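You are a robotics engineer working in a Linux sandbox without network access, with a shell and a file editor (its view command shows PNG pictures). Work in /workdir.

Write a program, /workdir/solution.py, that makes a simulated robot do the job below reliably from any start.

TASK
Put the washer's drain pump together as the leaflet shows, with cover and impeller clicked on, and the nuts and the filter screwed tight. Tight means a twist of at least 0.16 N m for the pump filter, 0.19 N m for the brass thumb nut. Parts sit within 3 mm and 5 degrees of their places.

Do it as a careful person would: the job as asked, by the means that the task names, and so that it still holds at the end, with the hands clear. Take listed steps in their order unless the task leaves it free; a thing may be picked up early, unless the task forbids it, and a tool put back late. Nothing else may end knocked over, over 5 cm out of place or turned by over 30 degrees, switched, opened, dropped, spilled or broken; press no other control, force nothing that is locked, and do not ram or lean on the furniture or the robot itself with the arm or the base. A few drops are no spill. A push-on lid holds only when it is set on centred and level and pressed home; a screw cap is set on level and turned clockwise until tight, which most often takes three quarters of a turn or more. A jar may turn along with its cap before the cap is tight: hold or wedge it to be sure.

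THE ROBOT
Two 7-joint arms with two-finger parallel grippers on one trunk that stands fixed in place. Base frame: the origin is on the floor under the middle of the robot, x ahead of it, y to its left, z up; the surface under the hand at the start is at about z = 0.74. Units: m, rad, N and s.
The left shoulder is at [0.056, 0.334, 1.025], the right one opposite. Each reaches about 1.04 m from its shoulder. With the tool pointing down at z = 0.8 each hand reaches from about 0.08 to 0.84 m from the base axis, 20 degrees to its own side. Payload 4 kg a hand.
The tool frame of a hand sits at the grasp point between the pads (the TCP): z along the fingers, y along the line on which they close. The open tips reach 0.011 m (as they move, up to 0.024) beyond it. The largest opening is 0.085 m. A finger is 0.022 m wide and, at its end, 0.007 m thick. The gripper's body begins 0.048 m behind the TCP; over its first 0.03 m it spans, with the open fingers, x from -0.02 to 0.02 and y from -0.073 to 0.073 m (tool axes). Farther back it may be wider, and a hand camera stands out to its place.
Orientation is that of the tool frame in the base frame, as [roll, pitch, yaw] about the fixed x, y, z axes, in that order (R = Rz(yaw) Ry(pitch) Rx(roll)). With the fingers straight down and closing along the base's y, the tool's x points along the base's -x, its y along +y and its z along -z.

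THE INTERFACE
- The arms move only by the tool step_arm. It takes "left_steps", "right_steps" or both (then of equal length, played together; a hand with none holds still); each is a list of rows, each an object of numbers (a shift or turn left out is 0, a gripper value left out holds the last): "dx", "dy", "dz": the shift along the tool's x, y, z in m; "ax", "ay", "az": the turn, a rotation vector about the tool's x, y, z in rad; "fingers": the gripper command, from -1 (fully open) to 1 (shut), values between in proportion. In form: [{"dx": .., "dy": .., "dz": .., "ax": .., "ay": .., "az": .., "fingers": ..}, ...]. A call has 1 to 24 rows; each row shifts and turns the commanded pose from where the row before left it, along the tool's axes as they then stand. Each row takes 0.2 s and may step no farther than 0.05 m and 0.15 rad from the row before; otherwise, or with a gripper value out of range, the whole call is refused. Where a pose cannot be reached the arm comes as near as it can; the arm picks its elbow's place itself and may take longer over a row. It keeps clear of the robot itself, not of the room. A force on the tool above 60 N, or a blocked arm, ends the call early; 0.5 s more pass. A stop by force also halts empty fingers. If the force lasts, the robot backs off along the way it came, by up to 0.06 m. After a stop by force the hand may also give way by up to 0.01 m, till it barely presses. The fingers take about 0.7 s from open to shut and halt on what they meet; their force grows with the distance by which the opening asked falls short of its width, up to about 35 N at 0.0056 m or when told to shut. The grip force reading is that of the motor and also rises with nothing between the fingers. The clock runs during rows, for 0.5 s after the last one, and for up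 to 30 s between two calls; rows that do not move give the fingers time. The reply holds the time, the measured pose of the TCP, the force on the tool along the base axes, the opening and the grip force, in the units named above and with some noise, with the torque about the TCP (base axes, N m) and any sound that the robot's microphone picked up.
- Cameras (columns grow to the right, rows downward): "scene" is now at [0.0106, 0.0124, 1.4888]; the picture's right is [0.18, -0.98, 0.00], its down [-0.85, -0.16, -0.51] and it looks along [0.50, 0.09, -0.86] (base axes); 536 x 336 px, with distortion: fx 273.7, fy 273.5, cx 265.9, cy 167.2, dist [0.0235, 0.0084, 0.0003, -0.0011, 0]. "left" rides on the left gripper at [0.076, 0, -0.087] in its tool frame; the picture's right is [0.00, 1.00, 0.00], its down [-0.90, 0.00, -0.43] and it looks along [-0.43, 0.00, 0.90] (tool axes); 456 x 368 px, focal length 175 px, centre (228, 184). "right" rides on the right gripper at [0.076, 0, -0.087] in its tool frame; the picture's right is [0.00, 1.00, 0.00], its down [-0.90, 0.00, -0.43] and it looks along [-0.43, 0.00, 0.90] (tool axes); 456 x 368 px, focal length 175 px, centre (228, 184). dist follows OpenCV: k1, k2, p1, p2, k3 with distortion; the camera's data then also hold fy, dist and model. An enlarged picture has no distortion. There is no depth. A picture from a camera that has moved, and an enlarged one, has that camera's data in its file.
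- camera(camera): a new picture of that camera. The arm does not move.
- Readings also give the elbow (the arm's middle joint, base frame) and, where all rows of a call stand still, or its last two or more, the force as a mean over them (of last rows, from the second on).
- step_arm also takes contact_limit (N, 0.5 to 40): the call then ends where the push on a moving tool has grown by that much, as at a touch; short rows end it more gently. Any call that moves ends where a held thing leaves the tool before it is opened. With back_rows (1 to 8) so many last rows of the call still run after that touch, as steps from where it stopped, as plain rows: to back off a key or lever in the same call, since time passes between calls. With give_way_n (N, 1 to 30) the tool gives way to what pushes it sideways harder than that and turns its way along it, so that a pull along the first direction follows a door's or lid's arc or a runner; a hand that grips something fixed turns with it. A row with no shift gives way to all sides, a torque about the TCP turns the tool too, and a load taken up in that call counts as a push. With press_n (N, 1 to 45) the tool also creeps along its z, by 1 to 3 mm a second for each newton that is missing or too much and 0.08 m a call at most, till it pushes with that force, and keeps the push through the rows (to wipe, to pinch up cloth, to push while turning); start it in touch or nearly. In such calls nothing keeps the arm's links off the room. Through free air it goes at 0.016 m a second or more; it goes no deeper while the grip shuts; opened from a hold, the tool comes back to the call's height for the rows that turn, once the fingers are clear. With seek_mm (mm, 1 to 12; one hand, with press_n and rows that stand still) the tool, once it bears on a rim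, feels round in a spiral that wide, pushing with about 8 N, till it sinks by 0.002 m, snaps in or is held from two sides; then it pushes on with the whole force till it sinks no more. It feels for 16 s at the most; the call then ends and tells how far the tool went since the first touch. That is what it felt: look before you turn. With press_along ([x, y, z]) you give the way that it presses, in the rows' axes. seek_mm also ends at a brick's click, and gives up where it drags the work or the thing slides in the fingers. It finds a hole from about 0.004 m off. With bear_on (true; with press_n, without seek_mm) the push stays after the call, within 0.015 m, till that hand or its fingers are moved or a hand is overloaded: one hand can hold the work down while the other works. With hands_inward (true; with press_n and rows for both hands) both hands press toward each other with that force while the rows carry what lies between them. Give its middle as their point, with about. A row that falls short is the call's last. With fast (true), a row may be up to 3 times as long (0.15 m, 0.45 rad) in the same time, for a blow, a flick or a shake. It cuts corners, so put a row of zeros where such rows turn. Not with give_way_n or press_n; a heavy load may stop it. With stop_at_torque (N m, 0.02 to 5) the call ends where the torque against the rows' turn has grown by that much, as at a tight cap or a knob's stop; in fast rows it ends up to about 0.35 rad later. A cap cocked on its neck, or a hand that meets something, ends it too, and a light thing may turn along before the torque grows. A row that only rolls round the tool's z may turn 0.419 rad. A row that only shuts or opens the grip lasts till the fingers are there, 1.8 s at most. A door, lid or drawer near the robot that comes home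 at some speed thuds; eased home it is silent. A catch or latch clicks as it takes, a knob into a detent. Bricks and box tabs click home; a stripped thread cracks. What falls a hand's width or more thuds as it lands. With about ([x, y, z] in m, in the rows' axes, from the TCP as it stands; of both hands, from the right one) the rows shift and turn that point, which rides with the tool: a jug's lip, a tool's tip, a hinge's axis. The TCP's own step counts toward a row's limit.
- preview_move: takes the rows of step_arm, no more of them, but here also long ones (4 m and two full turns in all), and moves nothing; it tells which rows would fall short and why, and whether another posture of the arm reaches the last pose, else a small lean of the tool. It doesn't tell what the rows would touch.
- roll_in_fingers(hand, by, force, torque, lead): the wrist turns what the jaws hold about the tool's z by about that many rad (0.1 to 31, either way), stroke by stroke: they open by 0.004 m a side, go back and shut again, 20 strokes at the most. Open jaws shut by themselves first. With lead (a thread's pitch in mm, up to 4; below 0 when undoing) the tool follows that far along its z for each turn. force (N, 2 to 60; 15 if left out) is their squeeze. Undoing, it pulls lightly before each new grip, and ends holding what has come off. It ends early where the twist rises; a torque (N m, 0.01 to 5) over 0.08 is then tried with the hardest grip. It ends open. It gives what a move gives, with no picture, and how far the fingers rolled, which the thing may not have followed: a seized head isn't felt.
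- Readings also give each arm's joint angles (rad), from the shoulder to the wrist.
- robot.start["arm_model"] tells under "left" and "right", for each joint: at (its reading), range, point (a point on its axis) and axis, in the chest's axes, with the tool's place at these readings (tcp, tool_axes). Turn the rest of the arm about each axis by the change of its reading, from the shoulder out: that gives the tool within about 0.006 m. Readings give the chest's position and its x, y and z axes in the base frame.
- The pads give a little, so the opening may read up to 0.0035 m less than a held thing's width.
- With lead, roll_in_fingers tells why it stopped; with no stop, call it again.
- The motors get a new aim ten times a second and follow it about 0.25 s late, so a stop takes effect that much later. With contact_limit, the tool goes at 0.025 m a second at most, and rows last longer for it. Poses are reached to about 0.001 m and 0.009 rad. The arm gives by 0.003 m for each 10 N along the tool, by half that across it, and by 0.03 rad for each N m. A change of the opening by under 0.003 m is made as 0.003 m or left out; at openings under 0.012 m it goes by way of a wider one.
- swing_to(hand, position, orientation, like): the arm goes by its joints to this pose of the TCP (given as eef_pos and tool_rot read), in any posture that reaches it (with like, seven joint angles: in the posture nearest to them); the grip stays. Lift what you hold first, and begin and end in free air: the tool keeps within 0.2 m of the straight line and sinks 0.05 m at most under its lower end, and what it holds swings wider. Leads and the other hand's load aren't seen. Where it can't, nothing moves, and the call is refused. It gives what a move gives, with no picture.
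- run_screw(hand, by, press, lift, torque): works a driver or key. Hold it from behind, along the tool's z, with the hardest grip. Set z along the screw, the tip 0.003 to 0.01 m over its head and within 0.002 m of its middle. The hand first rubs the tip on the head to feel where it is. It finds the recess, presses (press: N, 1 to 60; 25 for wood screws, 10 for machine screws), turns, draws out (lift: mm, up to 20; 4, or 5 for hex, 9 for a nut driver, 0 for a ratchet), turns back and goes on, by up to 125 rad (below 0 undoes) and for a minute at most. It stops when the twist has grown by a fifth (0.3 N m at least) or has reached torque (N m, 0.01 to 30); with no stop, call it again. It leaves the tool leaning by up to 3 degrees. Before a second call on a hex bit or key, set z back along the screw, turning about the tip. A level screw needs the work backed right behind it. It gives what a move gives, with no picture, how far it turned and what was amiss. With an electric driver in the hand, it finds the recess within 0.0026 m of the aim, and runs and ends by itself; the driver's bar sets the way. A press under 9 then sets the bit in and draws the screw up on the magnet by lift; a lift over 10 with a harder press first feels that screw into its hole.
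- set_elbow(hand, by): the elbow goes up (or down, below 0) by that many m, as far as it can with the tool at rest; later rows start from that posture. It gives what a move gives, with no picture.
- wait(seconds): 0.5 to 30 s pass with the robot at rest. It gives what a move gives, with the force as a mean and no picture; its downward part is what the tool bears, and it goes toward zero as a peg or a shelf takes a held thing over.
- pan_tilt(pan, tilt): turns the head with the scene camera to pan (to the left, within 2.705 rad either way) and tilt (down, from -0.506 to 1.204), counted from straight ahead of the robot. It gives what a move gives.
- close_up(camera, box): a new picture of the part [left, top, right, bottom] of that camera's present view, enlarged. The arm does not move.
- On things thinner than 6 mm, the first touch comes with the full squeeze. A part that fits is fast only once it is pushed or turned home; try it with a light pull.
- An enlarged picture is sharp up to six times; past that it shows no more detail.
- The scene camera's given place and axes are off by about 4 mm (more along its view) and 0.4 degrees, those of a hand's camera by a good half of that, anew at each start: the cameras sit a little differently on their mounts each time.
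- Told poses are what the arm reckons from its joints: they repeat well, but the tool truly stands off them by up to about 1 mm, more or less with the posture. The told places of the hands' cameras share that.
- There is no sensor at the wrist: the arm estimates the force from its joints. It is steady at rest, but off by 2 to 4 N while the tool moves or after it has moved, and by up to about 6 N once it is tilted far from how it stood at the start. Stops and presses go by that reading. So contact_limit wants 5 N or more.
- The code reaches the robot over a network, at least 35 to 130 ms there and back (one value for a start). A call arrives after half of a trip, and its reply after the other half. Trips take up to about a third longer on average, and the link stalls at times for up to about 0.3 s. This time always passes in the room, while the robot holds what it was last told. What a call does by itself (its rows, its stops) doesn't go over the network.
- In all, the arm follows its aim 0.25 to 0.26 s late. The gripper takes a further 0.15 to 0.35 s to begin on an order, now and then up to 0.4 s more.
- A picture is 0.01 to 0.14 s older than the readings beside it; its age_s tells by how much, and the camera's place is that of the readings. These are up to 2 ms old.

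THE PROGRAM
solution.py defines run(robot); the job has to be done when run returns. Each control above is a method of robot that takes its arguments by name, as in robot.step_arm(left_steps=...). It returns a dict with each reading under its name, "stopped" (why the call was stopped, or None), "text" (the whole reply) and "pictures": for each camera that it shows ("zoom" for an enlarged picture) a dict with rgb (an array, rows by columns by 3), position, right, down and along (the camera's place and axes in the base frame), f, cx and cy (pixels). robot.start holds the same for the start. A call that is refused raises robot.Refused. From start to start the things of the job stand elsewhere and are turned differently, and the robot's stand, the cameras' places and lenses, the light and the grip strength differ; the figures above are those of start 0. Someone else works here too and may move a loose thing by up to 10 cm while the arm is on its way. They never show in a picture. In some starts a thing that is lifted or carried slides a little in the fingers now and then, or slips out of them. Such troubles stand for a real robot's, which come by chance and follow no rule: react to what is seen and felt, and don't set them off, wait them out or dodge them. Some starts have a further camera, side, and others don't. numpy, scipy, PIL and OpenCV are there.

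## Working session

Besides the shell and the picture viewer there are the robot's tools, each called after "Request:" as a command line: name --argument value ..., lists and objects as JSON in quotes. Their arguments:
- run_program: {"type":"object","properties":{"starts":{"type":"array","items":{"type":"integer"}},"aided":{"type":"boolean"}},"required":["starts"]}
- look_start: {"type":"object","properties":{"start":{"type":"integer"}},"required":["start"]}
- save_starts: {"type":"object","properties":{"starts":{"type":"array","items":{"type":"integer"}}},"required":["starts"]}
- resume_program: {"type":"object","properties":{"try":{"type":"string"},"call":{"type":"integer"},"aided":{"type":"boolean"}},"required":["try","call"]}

Start 0 reads:
t: 0.0
left_eef_pos: [0.3997, 0.227, 1.1192]
left_tool_rot: [-3.14, 0.0, 3.142]
left_contact_force: [0.0, 0.0, 0.0]
left_torque: [0.0, 0.0, 0.0]
left_finger_gap: 0.0851
left_gripper_force: 0.0
left_joint angles: [-0.724, 0.454, -1.559, 1.494, 0.454, 1.634, 2.34]
left_elbow: [0.186, 0.4568, 1.406]
right_eef_pos: [0.4944, -0.225, 1.0335]
right_tool_rot: [3.14, 0.0, -3.141]
right_contact_force: [0.0, 0.0, 0.0]
right_torque: [0.0, 0.0, 0.0]
right_finger_gap: 0.0851
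right_gripper_force: 0.0
right_joint angles: [-0.435, 0.581, -1.145, 1.452, 0.529, 1.443, 2.429]
right_elbow: [0.261, -0.4341, 1.3801]
chest position: [-0.0001, -0.0, 1.0248]
chest axes: [[1.0, -0.0002, 0.0], [0.0002, 1.0, 0.0], [0.0, 0.0, 1.0]]
head pan, tilt: [0.183, 1.04]
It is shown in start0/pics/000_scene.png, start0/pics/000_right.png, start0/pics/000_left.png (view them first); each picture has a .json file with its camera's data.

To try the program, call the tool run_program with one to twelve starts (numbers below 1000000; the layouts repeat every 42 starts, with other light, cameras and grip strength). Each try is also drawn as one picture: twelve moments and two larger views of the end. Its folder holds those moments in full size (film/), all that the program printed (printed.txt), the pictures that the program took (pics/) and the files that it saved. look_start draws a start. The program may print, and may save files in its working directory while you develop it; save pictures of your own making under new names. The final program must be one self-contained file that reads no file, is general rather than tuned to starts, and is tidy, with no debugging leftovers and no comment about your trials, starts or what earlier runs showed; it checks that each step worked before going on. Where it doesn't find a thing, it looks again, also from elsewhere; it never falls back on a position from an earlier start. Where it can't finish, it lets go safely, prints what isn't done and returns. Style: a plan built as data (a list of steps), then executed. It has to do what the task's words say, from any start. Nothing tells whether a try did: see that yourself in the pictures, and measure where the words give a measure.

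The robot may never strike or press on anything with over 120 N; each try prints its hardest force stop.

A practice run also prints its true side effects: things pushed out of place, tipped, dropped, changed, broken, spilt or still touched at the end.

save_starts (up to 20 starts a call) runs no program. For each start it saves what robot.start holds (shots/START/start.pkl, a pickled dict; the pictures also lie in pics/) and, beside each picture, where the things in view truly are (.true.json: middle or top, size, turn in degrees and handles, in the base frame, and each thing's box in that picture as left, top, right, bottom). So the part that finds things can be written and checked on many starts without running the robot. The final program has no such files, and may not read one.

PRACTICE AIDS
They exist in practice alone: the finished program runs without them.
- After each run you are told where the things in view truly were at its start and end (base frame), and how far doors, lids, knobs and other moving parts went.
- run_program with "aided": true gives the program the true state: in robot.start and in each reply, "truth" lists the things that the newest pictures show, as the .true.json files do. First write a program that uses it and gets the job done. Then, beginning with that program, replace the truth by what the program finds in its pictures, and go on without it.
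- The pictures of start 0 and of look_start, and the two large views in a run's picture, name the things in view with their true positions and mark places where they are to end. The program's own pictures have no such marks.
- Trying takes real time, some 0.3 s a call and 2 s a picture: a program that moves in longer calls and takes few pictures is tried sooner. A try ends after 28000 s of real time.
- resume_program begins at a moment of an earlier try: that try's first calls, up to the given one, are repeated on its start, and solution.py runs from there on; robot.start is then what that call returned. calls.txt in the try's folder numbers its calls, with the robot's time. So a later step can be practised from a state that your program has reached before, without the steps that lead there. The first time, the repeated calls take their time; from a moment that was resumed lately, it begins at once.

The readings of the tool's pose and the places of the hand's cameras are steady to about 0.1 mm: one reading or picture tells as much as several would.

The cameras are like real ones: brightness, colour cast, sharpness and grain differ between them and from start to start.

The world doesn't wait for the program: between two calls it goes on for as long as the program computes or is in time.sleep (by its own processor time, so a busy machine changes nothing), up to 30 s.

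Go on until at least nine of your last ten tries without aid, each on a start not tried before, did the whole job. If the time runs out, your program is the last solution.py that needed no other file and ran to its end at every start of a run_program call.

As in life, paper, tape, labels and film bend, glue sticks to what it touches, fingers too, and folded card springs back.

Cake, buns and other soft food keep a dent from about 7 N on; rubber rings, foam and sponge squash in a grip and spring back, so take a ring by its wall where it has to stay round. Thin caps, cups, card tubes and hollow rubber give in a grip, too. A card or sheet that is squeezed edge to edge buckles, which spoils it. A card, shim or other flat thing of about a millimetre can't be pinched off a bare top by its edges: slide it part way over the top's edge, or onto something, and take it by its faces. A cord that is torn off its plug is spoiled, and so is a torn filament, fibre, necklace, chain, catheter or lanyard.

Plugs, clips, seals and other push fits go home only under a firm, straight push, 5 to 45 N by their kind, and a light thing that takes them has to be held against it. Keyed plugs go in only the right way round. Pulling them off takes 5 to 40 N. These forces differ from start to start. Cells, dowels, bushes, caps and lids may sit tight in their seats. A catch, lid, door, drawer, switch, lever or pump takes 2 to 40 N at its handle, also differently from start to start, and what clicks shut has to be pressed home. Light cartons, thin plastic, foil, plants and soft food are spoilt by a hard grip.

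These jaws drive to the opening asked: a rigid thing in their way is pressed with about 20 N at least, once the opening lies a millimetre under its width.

```bash
cd /workdir; ls -laR . | head -50; cat start0/pics/*.json; nproc; free -g; python3 -V
```

```text
.:
total 16
drwxr-xr-x  4 agent agent 4096 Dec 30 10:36 .
drwxr-xr-x 22 root  root  4096 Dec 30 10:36 ..
drwxr-xr-x  2 agent agent 4096 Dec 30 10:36 pics
drwxr-xr-x  3 agent agent 4096 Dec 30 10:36 start0

./pics:
total 8
drwxr-xr-x 2 agent agent 4096 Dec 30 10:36 .
drwxr-xr-x 4 agent agent 4096 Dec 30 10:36 ..

./start0:
total 12
drwxr-xr-x 3 agent agent 4096 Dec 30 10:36 .
drwxr-xr-x 4 agent agent 4096 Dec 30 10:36 ..
drwxr-xr-x 2 agent agent 4096 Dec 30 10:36 pics

./start0/pics:
total 672
drwxr-xr-x 2 agent agent   4096 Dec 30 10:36 .
drwxr-xr-x 3 agent agent   4096 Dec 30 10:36 ..
-rw-r--r-- 1 agent agent    196 Jan  1  1970 000_left.json
-rw-r--r-- 1 agent agent 214967 Jan  1  1970 000_left.png
-rw-r--r-- 1 agent agent    195 Jan  1  1970 000_right.json
-rw-r--r-- 1 agent agent 204879 Jan  1  1970 000_right.png
-rw-r--r-- 1 agent agent    276 Jan  1  1970 000_scene.json
-rw-r--r-- 1 agent agent 237596 Jan  1  1970 000_scene.png
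{"position": [0.3247, 0.2282, 1.2053], "right": [0.0002, 1.0, -0.0006], "down": [0.9024, 0.0001, 0.4309], "along": [0.4309, -0.0006, -0.9024], "f": 174.8, "cx": 228.0, "cy": 184.0, "age_s": 0.034}{"position": [0.4184, -0.2253, 1.1192], "right": [0.0001, 1.0, 0.002], "down": [0.9023, -0.0009, 0.4312], "along": [0.4312, 0.0018, -0.9023], "f": 174.8, "cx": 228.0, "cy": 184.0, "age_s": 0.051}{"position": [0.0106, 0.0124, 1.4888], "right": [0.1823, -0.9832, 0.0], "down": [-0.8479, -0.1572, -0.5064], "along": [0.4979, 0.0923, -0.8623], "f": 273.7, "cx": 265.9, "cy": 167.2, "fy": 273.5, "dist": [0.0235, 0.0084, 0.0003, -0.0011, 0], "model": "radial", "age_s": 0.049}2
               total        used        free      shared  buff/cache   available
Mem:               3           0           3           0           0           3
Swap:              0           0           0
Python 3.13.15
```

View /workdir/start0/pics/000_scene.png

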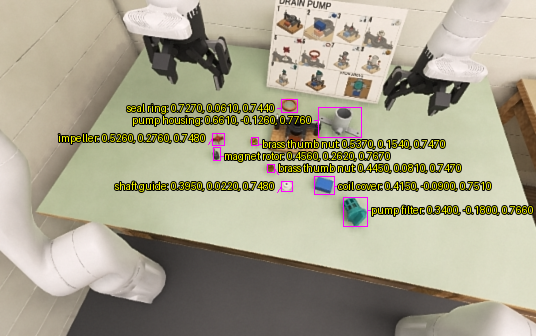

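View /workdir/start0/pics/000_right.png

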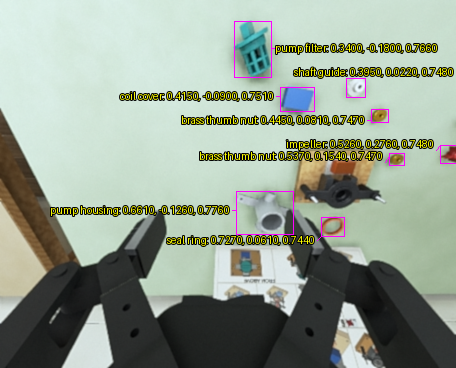

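View /workdir/start0/pics/000_left.png

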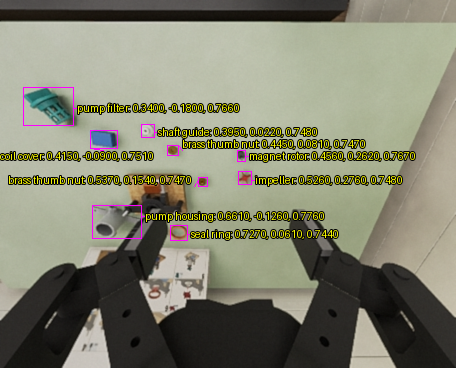

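```bash
cd /workdir; cat > solution.py <<'EOF'
import numpy as np
def run(robot):
    print({k:(v if k not in('pictures',) else list(v)) for k,v in robot.start.items()})
    print([m for m in dir(robot) if not m.startswith('_')])
    r=robot.close_up(camera='scene', box=[262,0,412,110])
    print(r['text'])
    print({k:(v if k!='rgb' else v.shape) for k,v in r['pictures']['zoom'].items()})
    r=robot.close_up(camera='scene', box=[265,90,365,160])
    r=robot.pan_tilt(pan=0.0,tilt=0.75)
    print(r['text'])
    r=robot.camera(camera='scene')
EOF
```

```text
(no output)
```

Request:
run_program --starts '[0]' --aided true

```text
start 0: the program ran to its end; ended at 2 s after 4 calls; force stops 0; side effects: none; picture: runs/001_start0/film.png
truly, at the start (base frame, m): magnet rotor middle [0.456, 0.262, 0.767], turned -42.0 degrees; shaft guide middle [0.395, 0.022, 0.748], turned 156.0 degrees; seal ring middle [0.727, 0.061, 0.744], turned 28.0 degrees; pump housing middle [0.661, -0.126, 0.776], turned -109.0 degrees; coil cover middle [0.415, -0.09, 0.751], turned -98.0 degrees; impeller middle [0.526, 0.276, 0.748], turned -65.0 degrees; pump filter middle [0.34, -0.18, 0.766], turned -39.0 degrees; brass thumb nut middle [0.537, 0.154, 0.747], turned -53.0 degrees; brass thumb nut middle [0.445, 0.081, 0.747], turned -172.0 degrees
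truly, at the end (base frame, m): magnet rotor middle [0.456, 0.262, 0.767], turned -42.0 degrees; shaft guide middle [0.395, 0.022, 0.748], turned 156.0 degrees; seal ring middle [0.727, 0.061, 0.744], turned 28.0 degrees; pump housing middle [0.661, -0.126, 0.776], turned -109.0 degrees; coil cover middle [0.415, -0.09, 0.751], turned -98.0 degrees; impeller middle [0.526, 0.276, 0.748], turned -65.0 degrees; pump filter middle [0.34, -0.18, 0.766], turned -39.0 degrees; brass thumb nut middle [0.537, 0.154, 0.747], turned -53.0 degrees; brass thumb nut middle [0.445, 0.081, 0.747], turned -172.0 degrees
 [0.03491, 2.53073], [-3.05433, 3.05433], [-2.04204, 2.04204], [-3.05433, 3.05433]], 'point': [[0.06, 0.33, -0.1284], [0.0564, 0.334, 0.0], [0.1212, 0.3999, 0.1891], [0.186, 0.4571, 0.381], [0.3264, 0.3038, 0.3972], [0.3998, 0.2277, 0.404], [0.3997, 0.2274, 0.2366]], 'axis': [[0.0, 0.0, -1.0], [-0.6629, 0.7487, 0.0], [0.328, 0.2904, 0.8989], [0.6654, 0.6045, -0.4381], [0.6939, -0.7172, 0.0643], [0.7187, 0.6953, -0.0006], [0.0004, -0.0013, -1.0]], 'slides': [False, False, False, False, False, False, False], 'tcp': [0.3998, 0.2272, 0.0945], 'tool_axes': [[-1.0, 0.0004, -0.0004], [0.0004, 1.0, -0.0013], [0.0004, -0.0013, -1.0]]}, 'right': {'at': [-0.43476, 0.58172, -1.14424, 1.45124, 0.52831, 1.44321, 2.42985], 'range': [[-3.05433, 3.05433], [-2.19911, 2.19911], [-3.05433, 3.05433], [0.03491, 2.53073], [-3.05433, 3.05433], [-2.04204, 2.04204], [-3.05433, 3.05433]], 'point': [[0.06, -0.33, -0.1284], [0.0577, -0.3349, 0.0], [0.1599, -0.3894, 0.1758], [0.2615, -0.4336, 0.3547], [0.4148, -0.2942, 0.3316], [0.4943, -0.2255, 0.3183], [0.4943, -0.2252, 0.1508]], 'axis': [[0.0, 0.0, 1.0], [0.4212, 0.907, 0.0], [-0.4984, 0.2315, -0.8355], [-0.5156, 0.6957, 0.5003], [-0.7514, -0.6476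, 0.1262], [-0.6528, 0.7575, 0.0003], [-0.0006, -0.001, 1.0]], 'slides': [False, False, False, False, False, False, False], 'tcp': [0.4944, -0.225, 0.0088], 'tool_axes': [[-1.0, 0.0005, -0.0006], [0.0005, 1.0, 0.001], [0.0006, 0.001, -1.0]]}}}
['Refused', 'start']
3.05 times; it has an f, cx and cy of its own
{'position': array([0.0106, 0.0123, 1.4888]), 'right': array([ 0.1824, -0.9832,  0.    ]), 'down': array([-0.8478, -0.1573, -0.5064]), 'along': array([ 0.4979,  0.0924, -0.8623]), 'f': 833.6, 'cx': 52.7, 'cy': 505.0, 'age_s': 0.032, 'rgb': (332, 536, 3)}
t: 1.5
left_eef_pos: [0.3997, 0.2271, 1.1192]
left_tool_rot: [-3.14, 0.0, 3.142]
left_contact_force: [0.1, -0.1, 0.0]
left_torque: [0.01, 0.02, 0.0]
left_finger_gap: 0.0851
left_gripper_force: 0.0
left_joint angles: [-0.724, 0.454, -1.559, 1.494, 0.454, 1.634, 2.34]
left_elbow: [0.186, 0.4568, 1.406]
right_eef_pos: [0.4945, -0.2249, 1.0335]
right_tool_rot: [3.14, 0.0, -3.141]
right_contact_force: [0.1, 0.0, -0.1]
right_torque: [-0.04, -0.07, 0.01]
right_finger_gap: 0.0851
right_gripper_force: 0.0
right_joint angles: [-0.435, 0.581, -1.145, 1.452, 0.529, 1.443, 2.429]
right_elbow: [0.261, -0.4341, 1.3801]
chest position: [-0.0001, -0.0, 1.0248]
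chest axes: [[1.0, 0.0, 0.0], [0.0, 1.0, 0.0], [0.0, 0.0, 1.0]]
head pan, tilt: [0.0, 0.752]
```

Request:
save_starts --starts '[0,1,2,3,4,5,6,7,8,9,10,11,12,13,14,15,16,17,18,19]'

```text
shots/0: start.pkl, pics/000_scene.true.json, pics/000_right.true.json, pics/000_left.true.json
shots/1: start.pkl, pics/000_scene.true.json, pics/000_right.true.json, pics/000_left.true.json
shots/2: start.pkl, pics/000_scene.true.json, pics/000_right.true.json, pics/000_left.true.json, pics/000_side.true.json
shots/3: start.pkl, pics/000_scene.true.json, pics/000_right.true.json, pics/000_left.true.json
shots/4: start.pkl, pics/000_scene.true.json, pics/000_right.true.json, pics/000_left.true.json
shots/5: start.pkl, pics/000_scene.true.json, pics/000_right.true.json, pics/000_left.true.json
shots/6: start.pkl, pics/000_scene.true.json, pics/000_right.true.json, pics/000_left.true.json
shots/7: start.pkl, pics/000_scene.true.json, pics/000_right.true.json, pics/000_left.true.json
shots/8: start.pkl, pics/000_scene.true.json, pics/000_right.true.json, pics/000_left.true.json
shots/9: start.pkl, pics/000_scene.true.json, pics/000_right.true.json, pics/000_left.true.json, pics/000_side.true.json
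shots/10: start.pkl, pics/000_scene.true.json, pics/000_right.true.json, pics/000_left.true.json, pics/000_side.true.json
shots/11: start.pkl, pics/000_scene.true.json, pics/000_right.true.json, pics/000_left.true.json, pics/000_side.true.json
shots/12: start.pkl, pics/000_scene.true.json, pics/000_right.true.json, pics/000_left.true.json
shots/13: start.pkl, pics/000_scene.true.json, pics/000_right.true.json, pics/000_left.true.json
shots/14: start.pkl, pics/000_scene.true.json, pics/000_right.true.json, pics/000_left.true.json
shots/15: start.pkl, pics/000_scene.true.json, pics/000_right.true.json, pics/000_left.true.json
shots/16: start.pkl, pics/000_scene.true.json, pics/000_right.true.json, pics/000_left.true.json, pics/000_side.true.json
shots/17: start.pkl, pics/000_scene.true.json, pics/000_right.true.json, pics/000_left.true.json, pics/000_side.true.json
shots/18: start.pkl, pics/000_scene.true.json, pics/000_right.true.json, pics/000_left.true.json
shots/19: start.pkl, pics/000_scene.true.json, pics/000_right.true.json, pics/000_left.true.json
```

```bash
cd /workdir; ls -R runs/001_start0; cat runs/001_start0/printed.txt | cut -c1-6000; cat shots/0/pics/000_scene.true.json
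```

```text
runs/001_start0:
calls.txt
film
film.png
pics
printed.txt
solution.py

runs/001_start0/film:
00_0s.png
01_0s.png
02_0s.png
03_2s.png
04_2s.png
05_2s.png
06_2s.png
07_2s.png
08_2s.png
09_2s.png
10_2s.png
11_2s.png

runs/001_start0/pics:
000_left.json
000_left.png
000_right.json
000_right.png
000_scene.json
000_scene.png
001_zoom.json
001_zoom.png
002_zoom.json
002_zoom.png
004_scene.json
004_scene.png
{'stopped': None, 'text': 't: 0.0\nleft_eef_pos: [0.3997, 0.227, 1.1192]\nleft_tool_rot: [-3.14, 0.0, 3.142]\nleft_contact_force: [0.0, 0.0, 0.0]\nleft_torque: [0.0, 0.0, 0.0]\nleft_finger_gap: 0.0851\nleft_gripper_force: 0.0\nleft_joint angles: [-0.724, 0.454, -1.559, 1.494, 0.454, 1.634, 2.34]\nleft_elbow: [0.186, 0.4568, 1.406]\nright_eef_pos: [0.4944, -0.225, 1.0335]\nright_tool_rot: [3.14, 0.0, -3.141]\nright_contact_force: [0.0, 0.0, 0.0]\nright_torque: [0.0, 0.0, 0.0]\nright_finger_gap: 0.0851\nright_gripper_force: 0.0\nright_joint angles: [-0.435, 0.581, -1.145, 1.452, 0.529, 1.443, 2.429]\nright_elbow: [0.261, -0.4341, 1.3801]\nchest position: [-0.0001, -0.0, 1.0248]\nchest axes: [[1.0, -0.0002, 0.0], [0.0002, 1.0, 0.0], [0.0, 0.0, 1.0]]\nhead pan, tilt: [0.183, 1.04]', 't': 0.0, 'left_eef_pos': [0.3997, 0.227, 1.1192], 'left_tool_rot': [-3.14, 0.0, 3.142], 'left_contact_force': [0.0, 0.0, 0.0], 'left_torque': [0.0, 0.0, 0.0], 'left_finger_gap': 0.0851, 'left_gripper_force': 0.0, 'left_joint angles': [-0.724, 0.454, -1.559, 1.494, 0.454, 1.634, 2.34], 'left_elbow': [0.186, 0.4568, 1.406], 'right_eef_pos': [0.4944, -0.225, 1.0335], 'right_tool_rot': [3.14, 0.0, -3.141], 'right_contact_force': [0.0, 0.0, 0.0], 'right_torque': [0.0, 0.0, 0.0], 'right_finger_gap': 0.0851, 'right_gripper_force': 0.0, 'right_joint angles': [-0.435, 0.581, -1.145, 1.452, 0.529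, 1.443, 2.429], 'right_elbow': [0.261, -0.4341, 1.3801], 'chest position': [-0.0001, -0.0, 1.0248], 'chest axes': [[1.0, -0.0002, 0.0], [0.0002, 1.0, 0.0], [0.0, 0.0, 1.0]], 'head pan, tilt': [0.183, 1.04], 'truth': [{'name': 'magnet rotor', 'centre': [0.456, 0.262, 0.767], 'size': [0.02, 0.02, 0.055], 'yaw': -42.0, 'tilt': 0, 'foot_top_z': [0.74, 0.795]}, {'name': 'shaft guide', 'centre': [0.395, 0.022, 0.748], 'size': [0.032, 0.032, 0.016], 'yaw': 156.0, 'tilt': 0, 'foot_top_z': [0.74, 0.756]}, {'name': 'seal ring', 'centre': [0.727, 0.061, 0.744], 'size': [0.058, 0.058, 0.009], 'yaw': 28.0, 'tilt': 0, 'foot_top_z': [0.74, 0.749]}, {'name': 'pump housing', 'centre': [0.661, -0.126, 0.776], 'size': [0.156, 0.092, 0.072], 'yaw': -109.0, 'tilt': 0, 'foot_top_z': [0.74, 0.812]}, {'name': 'coil cover', 'centre': [0.415, -0.09, 0.751], 'size': [0.049, 0.035, 0.022], 'yaw': -98.0, 'tilt': 0, 'foot_top_z': [0.74, 0.762]}, {'name': 'impeller', 'centre': [0.526, 0.276, 0.748], 'size': [0.038, 0.038, 0.017], 'yaw': -65.0, 'tilt': 0, 'foot_top_z': [0.74, 0.757]}, {'name': 'pump filter', 'centre': [0.34, -0.18, 0.766], 'size': [0.058, 0.058, 0.07], 'yaw': -39.0, 'tilt': 79, 'foot_top_z': [0.722, 0.81]}, {'name': 'brass thumb nut', 'centre': [0.537, 0.154, 0.747], 'size': [0.025, 0.025, 0.014], 'yaw': -53.0, 'tilt': 0, 'foot_top_z': [0.74, 0.754]}, {'name': 'brass thumb nut', 'centre': [0.445, 0.081, 0.747], 'size': [0.025, 0.025, 0.014], 'yaw': -172.0, 'tilt': 0, 'foot_top_z': [0.74, 0.754]}], 'pictures': ['scene', 'right', 'left'], 'arm_model': {'left': {'at': [-0.72466, 0.45344, -1.55928, 1.49348, 0.45379, 1.63398, 2.34014], 'range': [[-3.05433, 3.05433], [-2.19911, 2.19911], [-3.05433, 3.05433], [0.03491, 2.53073], [-3.05433, 3.05433], [-2.04204, 2.04204], [-3.05433, 3.05433]],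 'point': [[0.06, 0.33, -0.1284], [0.0564, 0.334, 0.0], [0.1212, 0.3999, 0.1891], [0.186, 0.4571, 0.381], [0.3264, 0.3038, 0.3972], [0.3998, 0.2277, 0.404], [0.3997, 0.2274, 0.2366]], 'axis': [[0.0, 0.0, -1.0], [-0.6629, 0.7487, 0.0], [0.328, 0.2904, 0.8989], [0.6654, 0.6045, -0.4381], [0.6939, -0.7172, 0.0643], [0.7187, 0.6953, -0.0006], [0.0004, -0.0013, -1.0]], 'slides': [False, False, False, False, False, False, False], 'tcp': [0.3998, 0.2272, 0.0945], 'tool_axes': [[-1.0, 0.0004, -0.0004], [0.0004, 1.0, -0.0013], [0.0004, -0.0013, -1.0]]}, 'right': {'at': [-0.43476, 0.58172, -1.14424, 1.45124, 0.52831, 1.44321, 2.42985], 'range': [[-3.05433, 3.05433], [-2.19911, 2.19911], [-3.05433, 3.05433], [0.03491, 2.53073], [-3.05433, 3.05433], [-2.04204, 2.04204], [-3.05433, 3.05433]], 'point': [[0.06, -0.33, -0.1284], [0.0577, -0.3349, 0.0], [0.1599, -0.3894, 0.1758], [0.2615, -0.4336, 0.3547], [0.4148, -0.2942, 0.3316], [0.4943, -0.2255, 0.3183], [0.4943, -0.2252, 0.1508]], 'axis': [[0.0, 0.0, 1.0], [0.4212, 0.907, 0.0], [-0.4984, 0.2315, -0.8355], [-0.5156, 0.6957, 0.5003], [-0.7514, -0.6476, 0.1262], [-0.6528, 0.7575, 0.0003], [-0.0006, -0.001, 1.0]], 'slides': [False, False, False, False, False, False, False], 'tcp': [0.4944, -0.225, 0.0088], 'tool_axes': [[-1.0, 0.0005, -0.0006], [0.0005, 1.0, 0.001], [0.0006, 0.001, -1.0]]}}}
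['Refused', 'start']
3.05 times; it has an f, cx and cy of its own
{'position': array([0.0106, 0.0123, 1.4888]), 'right': array([ 0.1824, -0.9832,  0.    ]), 'down': array([-0.8478, -0.1573, -0.5064]), 'along': array([ 0.4979,  0.0924, -0.8623]), 'f': 833.6, 'cx': 52.7, 'cy': 505.0, 'age_s': 0.032, 'rgb': (332, 536, 3)}
t: 1.5
left_eef_pos: [0.3997, 0.2271, 1.1192]
left_tool_rot: [-3.14, 0.0, 3.142]
left_contact_force: [0.1, -0.1, 0.0]
left_torque: [0.01, 0.02, 0.0]
left_finger_gap: 0.0851
left_gripper_force: 0.0
left_joint angles: [-0.724, 0.454, -1.559, 1.494, 0.454, 1.634, 2.34]
left_elbow: [0.186, 0.4568, 1.406]
right_eef_pos: [0.4945, -0.2249, 1.0335]
right_tool_rot: [3.14, 0.0, -3.141]
right_contact_force: [0.1, 0.0, -0.1]
right_torque: [-0.04, -0.07, 0.01]
right_finger_gap: 0.0851
right_gripper_force: 0.0
right_joint angles: [-0.435, 0.581, -1.145, 1.452, 0.529, 1.443, 2.429]
right_elbow: [0.261, -0.4341, 1.3801]
chest position: [-0.0001, -0.0, 1.0248]
chest axes: [[1.0, 0.0, 0.0], [0.0, 1.0, 0.0], [0.0, 0.0, 1.0]]
head pan, tilt: [0.0, 0.752]
{"time_s": 0.0, "things": [{"name": "magnet rotor", "centre": [0.456, 0.262, 0.767], "size": [0.02, 0.02, 0.055], "yaw": -42.0, "tilt": 0, "foot_top_z": [0.74, 0.795], "box": [213, 147, 220, 160]}, {"name": "shaft guide", "centre": [0.395, 0.022, 0.748], "size": [0.032, 0.032, 0.016], "yaw": 156.0, "tilt": 0, "foot_top_z": [0.74, 0.756], "box": [281, 181, 292, 191]}, {"name": "seal ring", "centre": [0.727, 0.061, 0.744], "size": [0.058, 0.058, 0.009], "yaw": 28.0, "tilt": 0, "foot_top_z": [0.74, 0.749], "box": [281, 99, 297, 112]}, {"name": "pump housing", "centre": [0.661, -0.126, 0.776], "size": [0.156, 0.092, 0.072], "yaw": -109.0, "tilt": 0, "foot_top_z": [0.74, 0.812], "box": [318, 107, 361, 137]}, {"name": "coil cover",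 "centre": [0.415, -0.09, 0.751], "size": [0.049, 0.035, 0.022], "yaw": -98.0, "tilt": 0, "foot_top_z": [0.74, 0.762], "box": [314, 176, 334, 194]}, {"name": "impeller", "centre": [0.526, 0.276, 0.748], "size": [0.038, 0.038, 0.017], "yaw": -65.0, "tilt": 0, "foot_top_z": [0.74, 0.757], "box": [212, 133, 224, 145]}, {"name": "pump filter", "centre": [0.34, -0.18, 0.766], "size": [0.058, 0.058, 0.07], "yaw": -39.0, "tilt": 79, "foot_top_z": [0.722, 0.81], "box": [343, 197, 367, 226]}, {"name": "brass thumb nut", "centre": [0.537, 0.154, 0.747], "size": [0.025, 0.025, 0.014], "yaw": -53.0, "tilt": 0, "foot_top_z": [0.74, 0.754], "box": [251, 137, 258, 145]}, {"name": "brass thumb nut", "centre": [0.445, 0.081, 0.747], "size": [0.025, 0.025, 0.014], "yaw": -172.0, "tilt": 0, "foot_top_z": [0.74, 0.754], "box": [267, 164, 274, 172]}]}
```

View /workdir/runs/001_start0/pics/001_zoom.png

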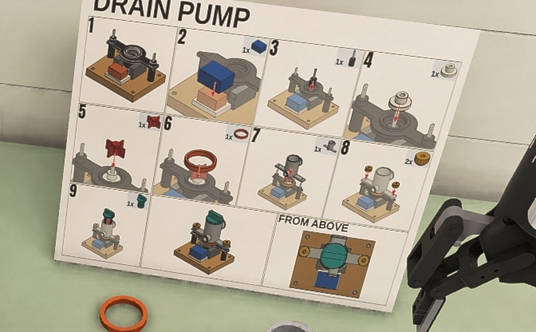

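View /workdir/runs/001_start0/pics/002_zoom.png

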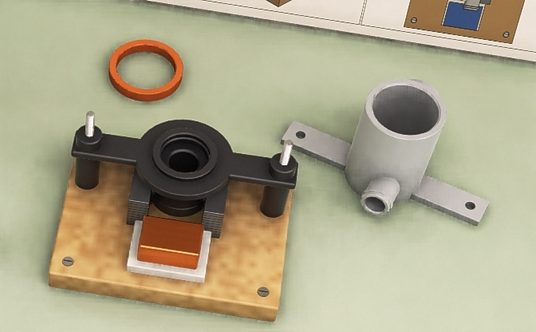

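View /workdir/runs/001_start0/film.png

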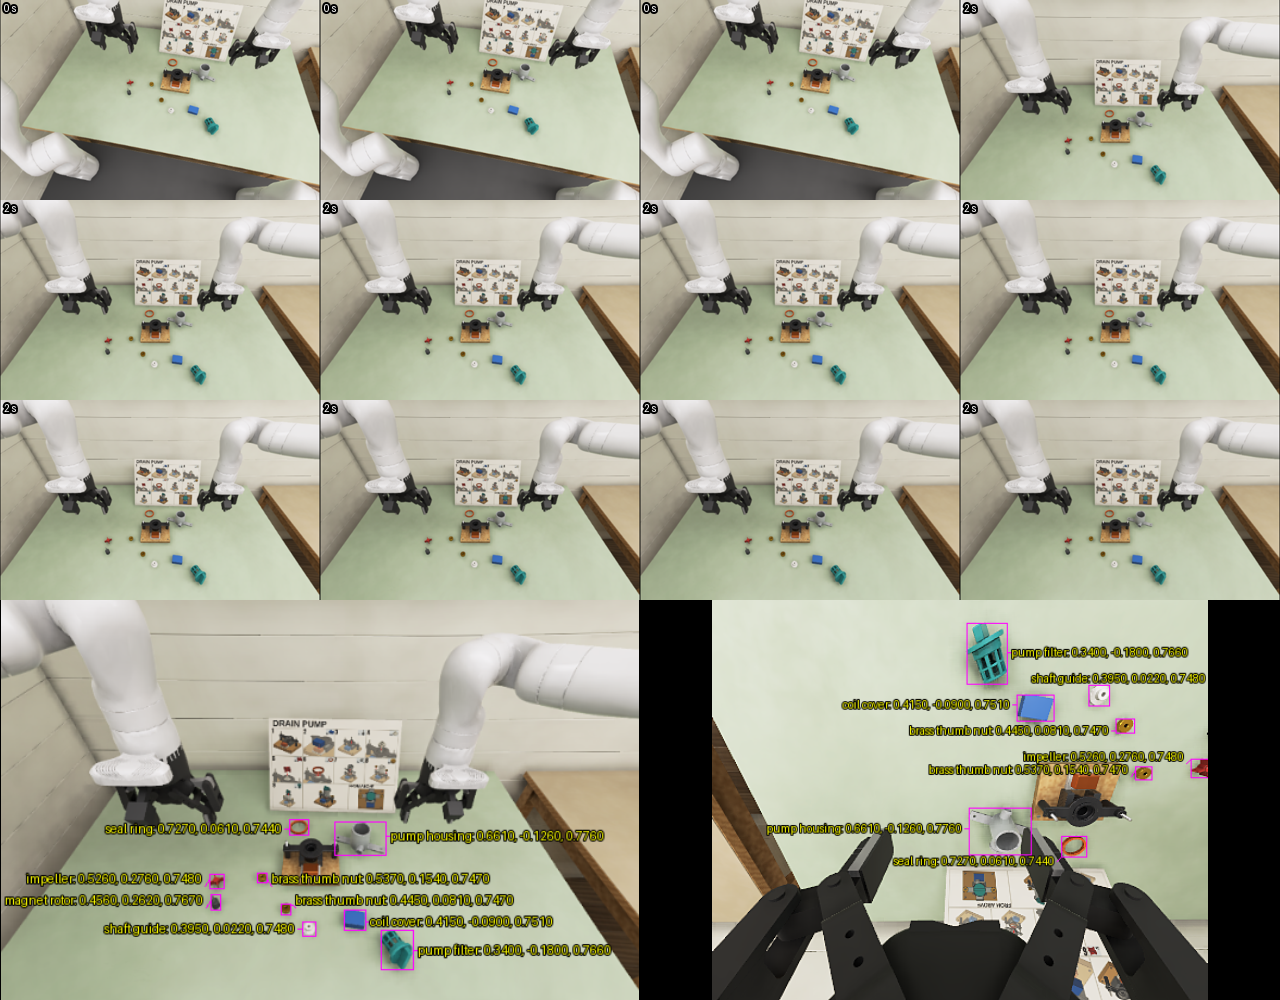

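```bash
cd /workdir; cat > /tmp/a.py <<'EOF'
import json,glob,pickle
from PIL import Image
import numpy as np
for s in range(20):
    d={}
    for f in sorted(glob.glob(f'shots/{s}/pics/*.true.json')):
        for t in json.load(open(f))['things']:
            d[(t['name'],tuple(t['centre']))]=t
    st=pickle.load(open(f'shots/{s}/start.pkl','rb'))
    print(s, st['left_eef_pos'],st['right_eef_pos'],st['head pan, tilt'],st['chest position'], st['pictures']['scene']['rgb'].shape, st['pictures']['scene']['f'],st['pictures']['left']['f'],st['pictures']['left']['rgb'].shape)
    for k,t in sorted(d.items()):
        print('   ',t['name'],t['centre'],t['size'],t['yaw'],t['tilt'],t['foot_top_z'])
ims=[Image.open(f'shots/{s}/pics/000_scene.png') for s in range(20)]
for k in range(2):
    W=Image.new('RGB',(536*3,336*4))
    for i,im in enumerate(ims[k*10:k*10+10]):
        W.paste(im,((i%3)*536,(i//3)*336))
    W.save(f'/tmp/m{k}.png')
EOF
python3 /tmp/a.py
```

```text
0 [0.3997, 0.227, 1.1192] [0.4944, -0.225, 1.0335] [0.183, 1.04] [-0.0001, -0.0, 1.0248] (336, 536, 3) 273.7 174.8 (368, 456, 3)
    brass thumb nut [0.445, 0.081, 0.747] [0.025, 0.025, 0.014] -172.0 0 [0.74, 0.754]
    brass thumb nut [0.537, 0.154, 0.747] [0.025, 0.025, 0.014] -53.0 0 [0.74, 0.754]
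    coil cover [0.415, -0.09, 0.751] [0.049, 0.035, 0.022] -98.0 0 [0.74, 0.762]
    impeller [0.526, 0.276, 0.748] [0.038, 0.038, 0.017] -65.0 0 [0.74, 0.757]
    magnet rotor [0.456, 0.262, 0.767] [0.02, 0.02, 0.055] -42.0 0 [0.74, 0.795]
    pump filter [0.34, -0.18, 0.766] [0.058, 0.058, 0.07] -39.0 79 [0.722, 0.81]
    pump housing [0.661, -0.126, 0.776] [0.156, 0.092, 0.072] -109.0 0 [0.74, 0.812]
    seal ring [0.727, 0.061, 0.744] [0.058, 0.058, 0.009] 28.0 0 [0.74, 0.749]
    shaft guide [0.395, 0.022, 0.748] [0.032, 0.032, 0.016] 156.0 0 [0.74, 0.756]
1 [0.518, 0.4578, 1.0434] [0.4496, -0.0969, 1.0683] [0.138, 0.946] [0.0001, -0.0, 1.0247] (336, 536, 3) 270.4 174.8 (368, 456, 3)
    brass thumb nut [0.484, 0.099, 0.747] [0.025, 0.025, 0.014] 97.0 0 [0.74, 0.754]
    brass thumb nut [0.769, -0.24, 0.747] [0.025, 0.025, 0.014] -149.0 0 [0.74, 0.754]
    coil cover [0.411, 0.088, 0.751] [0.049, 0.035, 0.022] 120.0 0 [0.74, 0.762]
    impeller [0.628, 0.233, 0.748] [0.038, 0.038, 0.017] -118.0 0 [0.74, 0.757]
    magnet rotor [0.403, 0.325, 0.767] [0.02, 0.02, 0.055] -40.0 0 [0.74, 0.795]
    pump filter [0.457, -0.029, 0.766] [0.058, 0.058, 0.07] 54.0 79 [0.731, 0.801]
    pump housing [0.682, -0.103, 0.776] [0.156, 0.092, 0.072] 91.0 0 [0.74, 0.812]
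    seal ring [0.454, 0.184, 0.744] [0.058, 0.058, 0.009] 112.0 0 [0.74, 0.749]
    shaft guide [0.483, 0.268, 0.748] [0.032, 0.032, 0.016] 151.0 0 [0.74, 0.756]
2 [0.4592, 0.2902, 1.0325] [0.5093, -0.1897, 1.0307] [-0.089, 0.911] [-0.0001, -0.0, 1.0248] (336, 536, 3) 228.3 174.8 (368, 456, 3)
    brass thumb nut [0.616, 0.123, 0.747] [0.025, 0.025, 0.014] -5.0 0 [0.74, 0.754]
    brass thumb nut [0.73, -0.172, 0.747] [0.025, 0.025, 0.014] -158.0 0 [0.74, 0.754]
    coil cover [0.735, 0.207, 0.751] [0.049, 0.035, 0.022] -115.0 0 [0.74, 0.762]
    impeller [0.775, 0.07, 0.748] [0.038, 0.038, 0.017] 33.0 0 [0.74, 0.757]
    magnet rotor [0.615, 0.171, 0.767] [0.02, 0.02, 0.055] 29.0 0 [0.74, 0.795]
    pump filter [0.51, -0.084, 0.766] [0.058, 0.058, 0.07] 54.0 79 [0.731, 0.801]
    pump housing [0.559, -0.31, 0.776] [0.156, 0.092, 0.072] -109.0 0 [0.74, 0.812]
    seal ring [0.486, 0.102, 0.744] [0.058, 0.058, 0.009] -139.0 0 [0.74, 0.749]
    shaft guide [0.762, -0.011, 0.748] [0.032, 0.032, 0.016] -157.0 0 [0.74, 0.756]
3 [0.392, 0.2398, 1.1198] [0.4263, -0.1703, 1.1167] [0.148, 0.99] [0.0001, 0.0, 1.0248] (336, 536, 3) 220.1 174.8 (368, 456, 3)
    brass thumb nut [0.434, 0.026, 0.747] [0.025, 0.025, 0.014] -147.0 0 [0.74, 0.754]
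    brass thumb nut [0.674, -0.01, 0.747] [0.025, 0.025, 0.014] 115.0 0 [0.74, 0.754]
    coil cover [0.624, 0.365, 0.751] [0.049, 0.035, 0.022] 136.0 0 [0.74, 0.762]
    impeller [0.713, 0.078, 0.748] [0.038, 0.038, 0.017] -163.0 0 [0.74, 0.757]
    magnet rotor [0.425, -0.079, 0.767] [0.02, 0.02, 0.055] -108.0 0 [0.74, 0.795]
    pump filter [0.453, -0.238, 0.766] [0.058, 0.058, 0.07] -147.0 79 [0.731, 0.801]
    pump housing [0.643, -0.211, 0.776] [0.156, 0.092, 0.072] -83.0 0 [0.74, 0.812]
    seal ring [0.65, 0.253, 0.744] [0.058, 0.058, 0.009] 101.0 0 [0.74, 0.749]
    shaft guide [0.348, 0.176, 0.748] [0.032, 0.032, 0.016] -26.0 0 [0.74, 0.756]
4 [0.4445, 0.3139, 1.1043] [0.447, -0.1074, 1.0574] [-0.037, 0.995] [0.0, 0.0001, 1.0248] (336, 536, 3) 252.2 174.8 (368, 456, 3)
    brass thumb nut [0.56, 0.192, 0.747] [0.025, 0.025, 0.014] -150.0 0 [0.74, 0.754]
    brass thumb nut [0.713, 0.142, 0.747] [0.025, 0.025, 0.014] 151.0 0 [0.74, 0.754]
    coil cover [0.457, 0.075, 0.751] [0.049, 0.035, 0.022] 127.0 0 [0.74, 0.762]
    impeller [0.501, 0.2, 0.748] [0.038, 0.038, 0.017] -134.0 0 [0.74, 0.757]
    magnet rotor [0.682, 0.372, 0.767] [0.02, 0.02, 0.055] 120.0 0 [0.74, 0.795]
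    pump filter [0.502, -0.184, 0.766] [0.058, 0.058, 0.07] 174.0 79 [0.721, 0.812]
    pump housing [0.641, -0.147, 0.776] [0.156, 0.092, 0.072] -96.0 0 [0.74, 0.812]
    seal ring [0.716, 0.259, 0.744] [0.058, 0.058, 0.009] 40.0 0 [0.74, 0.749]
    shaft guide [0.684, -0.019, 0.748] [0.032, 0.032, 0.016] -16.0 0 [0.74, 0.756]Traceback (most recent call last):
  File "/tmp/a.py", line 10, in <module>
    print(s, st['left_eef_pos'],st['right_eef_pos'],st['head pan, tilt'],st['chest position'], st['pictures']['scene']['rgb'].shape, st['pictures']['scene']['f'],st['pictures']['left']['f'],st['pictures']['left']['rgb'].shape)
                                                    ~~^^^^^^^^^^^^^^^^^^
KeyError: 'head pan, tilt'
```

View /tmp/m0.png

```text
The path /tmp/m0.png does not exist. Please provide a valid path.
```

View /tmp/m1.png

```text
The path /tmp/m1.png does not exist. Please provide a valid path.
```

```bash
cd /workdir; cat > /tmp/a.py <<'EOF'
import json,glob,pickle
from PIL import Image
import numpy as np
for s in range(20):
    d={}
    for f in sorted(glob.glob(f'shots/{s}/pics/*.true.json')):
        for t in json.load(open(f))['things']:
            d[(t['name'],tuple(t['centre']))]=t
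    st=pickle.load(open(f'shots/{s}/start.pkl','rb'))
    sc=st['pictures']['scene']
    print(s, st['left_eef_pos'],st['right_eef_pos'],st.get('head pan, tilt'), sc['rgb'].shape, sc['f'],sc['position'],list(st['pictures']))
    if s==5: print(st['text']); print({k:v for k,v in sc.items() if k!='rgb'})
    if 'side' in st['pictures']: print('  side',{k:v for k,v in st['pictures']['side'].items() if k in('position','f')})
    print('   ','; '.join(f"{t['name'].split()[-1]} {t['centre'][0]},{t['centre'][1]} {t['yaw']:.0f}/{t['tilt']}" for k,t in sorted(d.items())))
ims=[Image.open(f'shots/{s}/pics/000_scene.png') for s in range(20)]
for k in range(2):
    W=Image.new('RGB',(536*3,336*4))
    for i,im in enumerate(ims[k*10:k*10+10]):
        W.paste(im,((i%3)*536,(i//3)*336))
    W.save(f'/tmp/m{k}.png')
EOF
python3 /tmp/a.py
```

```text
0 [0.3997, 0.227, 1.1192] [0.4944, -0.225, 1.0335] [0.183, 1.04] (336, 536, 3) 273.7 [0.0106 0.0124 1.4888] ['scene', 'right', 'left']
    nut 0.445,0.081 -172/0; nut 0.537,0.154 -53/0; cover 0.415,-0.09 -98/0; impeller 0.526,0.276 -65/0; rotor 0.456,0.262 -42/0; filter 0.34,-0.18 -39/79; housing 0.661,-0.126 -109/0; ring 0.727,0.061 28/0; guide 0.395,0.022 156/0
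1 [0.518, 0.4578, 1.0434] [0.4496, -0.0969, 1.0683] [0.138, 0.946] (336, 536, 3) 270.4 [0.017  0.0101 1.4954] ['scene', 'right', 'left']
    nut 0.484,0.099 97/0; nut 0.769,-0.24 -149/0; cover 0.411,0.088 120/0; impeller 0.628,0.233 -118/0; rotor 0.403,0.325 -40/0; filter 0.457,-0.029 54/79; housing 0.682,-0.103 91/0; ring 0.454,0.184 112/0; guide 0.483,0.268 151/0
2 [0.4592, 0.2902, 1.0325] [0.5093, -0.1897, 1.0307] [-0.089, 0.911] (336, 536, 3) 228.3 [ 0.0194 -0.0067  1.498 ] ['scene', 'right', 'left', 'side']
  side {'position': array([-0.8802,  0.1071,  1.7218]), 'f': 571.5}
    nut 0.616,0.123 -5/0; nut 0.73,-0.172 -158/0; cover 0.735,0.207 -115/0; impeller 0.775,0.07 33/0; rotor 0.615,0.171 29/0; filter 0.51,-0.084 54/79; housing 0.559,-0.31 -109/0; ring 0.486,0.102 -139/0; guide 0.762,-0.011 -157/0
3 [0.392, 0.2398, 1.1198] [0.4263, -0.1703, 1.1167] [0.148, 0.99] (336, 536, 3) 220.1 [0.0142 0.0105 1.4922] ['scene', 'right', 'left']
    nut 0.434,0.026 -147/0; nut 0.674,-0.01 115/0; cover 0.624,0.365 136/0; impeller 0.713,0.078 -163/0; rotor 0.425,-0.079 -108/0; filter 0.453,-0.238 -147/79; housing 0.643,-0.211 -83/0; ring 0.65,0.253 101/0; guide 0.348,0.176 -26/0
4 [0.4445, 0.3139, 1.1043] [0.447, -0.1074, 1.0574] [-0.037, 0.995] (336, 536, 3) 252.2 [ 0.0146 -0.0026  1.4919] ['scene', 'right', 'left']
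    nut 0.56,0.192 -150/0; nut 0.713,0.142 151/0; cover 0.457,0.075 127/0; impeller 0.501,0.2 -134/0; rotor 0.682,0.372 120/0; filter 0.502,-0.184 174/79; housing 0.641,-0.147 -96/0; ring 0.716,0.259 40/0; guide 0.684,-0.019 -16/0
5 [0.4197, 0.3454, 1.1249] [0.3728, -0.0489, 1.1015] None (336, 536, 3) 447.8 [-0.5221  0.333   1.5443] ['scene', 'right', 'left']
t: 0.0
left_eef_pos: [0.4197, 0.3454, 1.1249]
left_tool_rot: [3.141, 0.0, 3.141]
left_contact_force: [0.0, 0.0, 0.0]
left_torque: [0.0, 0.0, 0.0]
left_finger_gap: 0.0852
left_gripper_force: 0.0
left_joint angles: [2.056, -0.635, 1.299, 1.517, 0.623, 1.773, 2.466]
left_elbow: [0.183, 0.542, 1.3669]
right_eef_pos: [0.3728, -0.0489, 1.1015]
right_tool_rot: [-3.141, 0.0, 3.141]
right_contact_force: [0.0, 0.0, 0.0]
right_torque: [0.0, 0.0, 0.0]
right_finger_gap: 0.0852
right_gripper_force: 0.0
right_joint angles: [0.724, 0.257, -0.005, 1.381, 0.0, 1.504, 2.412]
right_elbow: [0.1441, -0.2632, 1.4319]
chest position: [0.0002, 0.0001, 1.0245]
chest axes: [[1.0, -0.0002, 0.0], [0.0002, 1.0, 0.0], [0.0, 0.0, 1.0]]
{'position': array([-0.5221,  0.333 ,  1.5443]), 'right': array([-0.2514, -0.9679,  0.    ]), 'down': array([-0.4711,  0.1224, -0.8735]), 'along': array([ 0.8455, -0.2196, -0.4868]), 'f': 447.8, 'cx': 265.9, 'cy': 167.2, 'fy': 447.4, 'dist': array([ 0.0235,  0.0084,  0.0003, -0.0011,  0.    ]), 'model': 'radial', 'age_s': 0.034}
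    nut 0.476,0.187 -123/0; nut 0.703,0.196 114/0; cover 0.672,0.315 -99/0; impeller 0.591,0.384 32/0; rotor 0.478,0.247 -156/0; filter 0.459,-0.097 -126/79; housing 0.688,-0.18 -84/0; ring 0.747,0.082 -158/0; guide 0.546,0.17 -32/0
6 [0.4524, 0.0818, 1.1092] [0.5251, -0.3756, 1.0413] [-0.077, 0.972] (336, 536, 3) 244.1 [ 0.0158 -0.0056  1.4935] ['scene', 'right', 'left']
    nut 0.587,-0.165 116/0; nut 0.682,0.049 119/0; cover 0.699,-0.097 -13/0; impeller 0.42,0.044 124/0; rotor 0.649,-0.158 -91/0; filter 0.452,-0.181 -109/79; housing 0.628,-0.305 -73/0; ring 0.644,0.138 -99/0; guide 0.348,0.241 100/0
7 [0.4421, 0.1255, 1.0804] [0.4286, -0.1661, 1.0634] None (336, 536, 3) 447.8 [-1.2793  0.447   1.8098] ['scene', 'right', 'left']
    nut 0.41,-0.059 127/0; nut 0.462,-0.066 -121/0; cover 0.473,-0.126 4/0; impeller 0.704,0.209 -64/0; rotor 0.644,0.097 152/0; filter 0.712,-0.194 -105/79; housing 0.694,-0.337 -71/0; ring 0.607,0.231 -174/0; guide 0.536,0.008 -123/0
8 [0.477, 0.2603, 1.031] [0.4462, -0.1106, 1.0773] [-0.084, 0.911] (336, 536, 3) 213.8 [ 0.0194 -0.0063  1.498 ] ['scene', 'right', 'left']
    nut 0.443,-0.065 26/0; nut 0.535,-0.134 -177/0; cover 0.453,0.19 74/0; impeller 0.569,0.349 50/0; rotor 0.56,0.278 39/0; filter 0.431,-0.219 102/79; housing 0.78,-0.176 72/0; ring 0.429,0.038 109/0; guide 0.612,0.253 59/0
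9 [0.4012, 0.2245, 1.1192] [0.5351, -0.0947, 1.0172] [-0.119, 0.984] (336, 536, 3) 276.4 [ 0.0148 -0.0085  1.4927] ['scene', 'right', 'left', 'side']
  side {'position': array([-1.1337, -0.6311,  1.9932]), 'f': 571.5}
    nut 0.329,-0.053 22/0; nut 0.546,0.191 13/0; cover 0.528,0.271 157/0; leaflet 0.875,0.117 -96/0; impeller 0.716,0.346 77/0; rotor 0.533,-0.16 68/0; filter 0.418,0.028 151/79; housing 0.579,-0.311 -116/0; ring 0.654,0.175 114/0; guide 0.622,0.271 65/0
10 [0.4225, 0.1805, 1.1089] [0.5061, -0.1983, 1.0433] [0.054, 0.929] (336, 536, 3) 198.6 [0.0186 0.004  1.4967] ['scene', 'right', 'left', 'side']
  side {'position': array([0.3506, 0.6894, 2.171 ]), 'f': 571.5}
    nut 0.447,0.003 -23/0; nut 0.538,-0.145 -172/0; cover 0.723,-0.098 -70/0; impeller 0.427,0.292 64/0; rotor 0.709,0.25 22/0; filter 0.722,0.018 -96/79; housing 0.7,-0.318 -47/0; ring 0.509,-0.075 -96/0; guide 0.62,0.157 78/0
11 [0.4753, 0.2635, 1.083] [0.4401, -0.1327, 1.0997] [-0.035, 0.88] (336, 536, 3) 277.1 [ 0.0214 -0.0027  1.5004] ['scene', 'right', 'left', 'side']
  side {'position': array([-1.7573, -5.2789,  2.0097]), 'f': 571.5}
    nut 0.497,-0.119 -16/0; nut 0.5,0.155 79/0; cover 0.774,0.306 79/0; impeller 0.667,0.145 44/0; rotor 0.712,-0.078 -126/0; filter 0.489,-0.268 -94/79; housing 0.681,-0.321 38/0; ring 0.625,0.383 -92/0; guide 0.518,0.282 -9/0
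12 [0.4089, 0.2098, 1.0816] [0.4518, -0.0863, 1.0941] [0.136, 0.892] (336, 536, 3) 248.0 [0.0201 0.0104 1.4996] ['scene', 'right', 'left']
    nut 0.466,0.083 -20/0; nut 0.531,-0.01 64/0; cover 0.516,0.186 -93/0; impeller 0.582,0.409 -49/0; rotor 0.591,0.02 45/0; filter 0.565,-0.179 -2/79; housing 0.708,-0.044 78/0; ring 0.508,0.326 -26/0; guide 0.7,0.379 -160/0
13 [0.4379, 0.1399, 1.1084] [0.4285, -0.1669, 1.0977] None (336, 536, 3) 447.8 [-0.4537  0.2747  1.7603] ['scene', 'right', 'left']
    nut 0.422,-0.1 -167/0; nut 0.518,-0.261 -149/0; cover 0.411,0.01 77/0; impeller 0.542,0.252 110/0; rotor 0.699,0.112 -92/0; filter 0.663,-0.204 10/79; housing 0.559,-0.097 -173/0; ring 0.422,0.231 -46/0; guide 0.617,0.279 -142/0
14 [0.5352, 0.5286, 1.0183] [0.4853, -0.5425, 1.0232] [0.168, 0.972] (336, 536, 3) 256.8 [0.0151 0.0119 1.4935] ['scene', 'right', 'left']
    nut 0.421,0.242 172/0; nut 0.734,0.142 -147/0; cover 0.541,0.388 29/0; impeller 0.459,0.158 -20/0; rotor 0.657,0.266 -68/0; filter 0.557,-0.006 4/79; housing 0.666,-0.105 86/0; ring 0.745,0.245 129/0; guide 0.749,0.032 -16/0
15 [0.4624, 0.3689, 1.0827] [0.4431, -0.1218, 1.0515] [0.01, 0.977] (336, 536, 3) 261.0 [1.5800e-02 8.0000e-04 1.4932e+00] ['scene', 'right', 'left']
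    nut 0.502,-0.076 -86/0; nut 0.631,0.202 -134/0; cover 0.539,0.204 102/0; impeller 0.597,0.282 40/0; rotor 0.48,0.108 -160/0; filter 0.388,-0.137 -164/79; housing 0.619,-0.178 -104/0; ring 0.697,0.149 -172/0; guide 0.464,0.057 50/0
16 [0.4253, 0.3392, 1.0959] [0.4856, -0.5405, 1.0294] [0.38, 1.1] (336, 536, 3) 234.5 [0.0031 0.0236 1.4848] ['scene', 'right', 'left', 'side']
  side {'position': array([-1.1309, -0.3838,  1.6437]), 'f': 571.5}
    nut 0.651,-0.008 -107/0; nut 0.663,0.044 79/0; cover 0.68,0.302 14/0; impeller 0.494,0.367 -138/0; rotor 0.707,0.172 -168/0; filter 0.456,0.061 -52/79; housing 0.522,-0.103 151/0; ring 0.389,0.335 126/0; guide 0.535,0.511 111/0
17 [0.4487, 0.0991, 1.0707] [0.4584, -0.2917, 1.0823] [-0.084, 0.89] (336, 536, 3) 270.4 [ 0.0205 -0.0065  1.4996] ['scene', 'right', 'left', 'side']
  side {'position': array([-0.3721,  0.2676,  1.7224]), 'f': 571.5}
    nut 0.558,0.043 38/0; nut 0.591,-0.161 -108/0; cover 0.524,-0.025 130/0; impeller 0.716,0.234 63/0; rotor 0.538,-0.134 94/0; filter 0.555,-0.285 -154/79; housing 0.727,-0.18 148/0; ring 0.462,0.086 162/0; guide 0.479,0.17 138/0
18 [0.4027, 0.3657, 1.0943] [0.3752, -0.0213, 1.1135] [0.086, 0.998] (336, 536, 3) 254.2 [0.0141 0.006  1.4916] ['scene', 'right', 'left']
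    nut 0.449,0.226 176/0; nut 0.472,0.022 77/0; cover 0.4,0.119 -177/0; impeller 0.66,0.403 -54/0; rotor 0.375,0.264 47/0; filter 0.333,-0.053 -35/79; housing 0.61,-0.129 -101/0; ring 0.683,0.258 66/0; guide 0.541,0.329 79/0
19 [0.4338, 0.1519, 1.0744] [0.4774, -0.2602, 1.0267] None (336, 536, 3) 447.8 [-1.9153  0.5242  2.0147] ['scene', 'right', 'left']
    nut 0.402,0.005 -141/0; nut 0.428,-0.3 -36/0; cover 0.342,0.038 -170/0; impeller 0.727,0.07 -42/0; rotor 0.514,-0.213 -22/0; filter 0.695,-0.07 -38/79; housing 0.612,-0.275 70/0; ring 0.401,0.172 -63/0; guide 0.689,0.153 49/0
```

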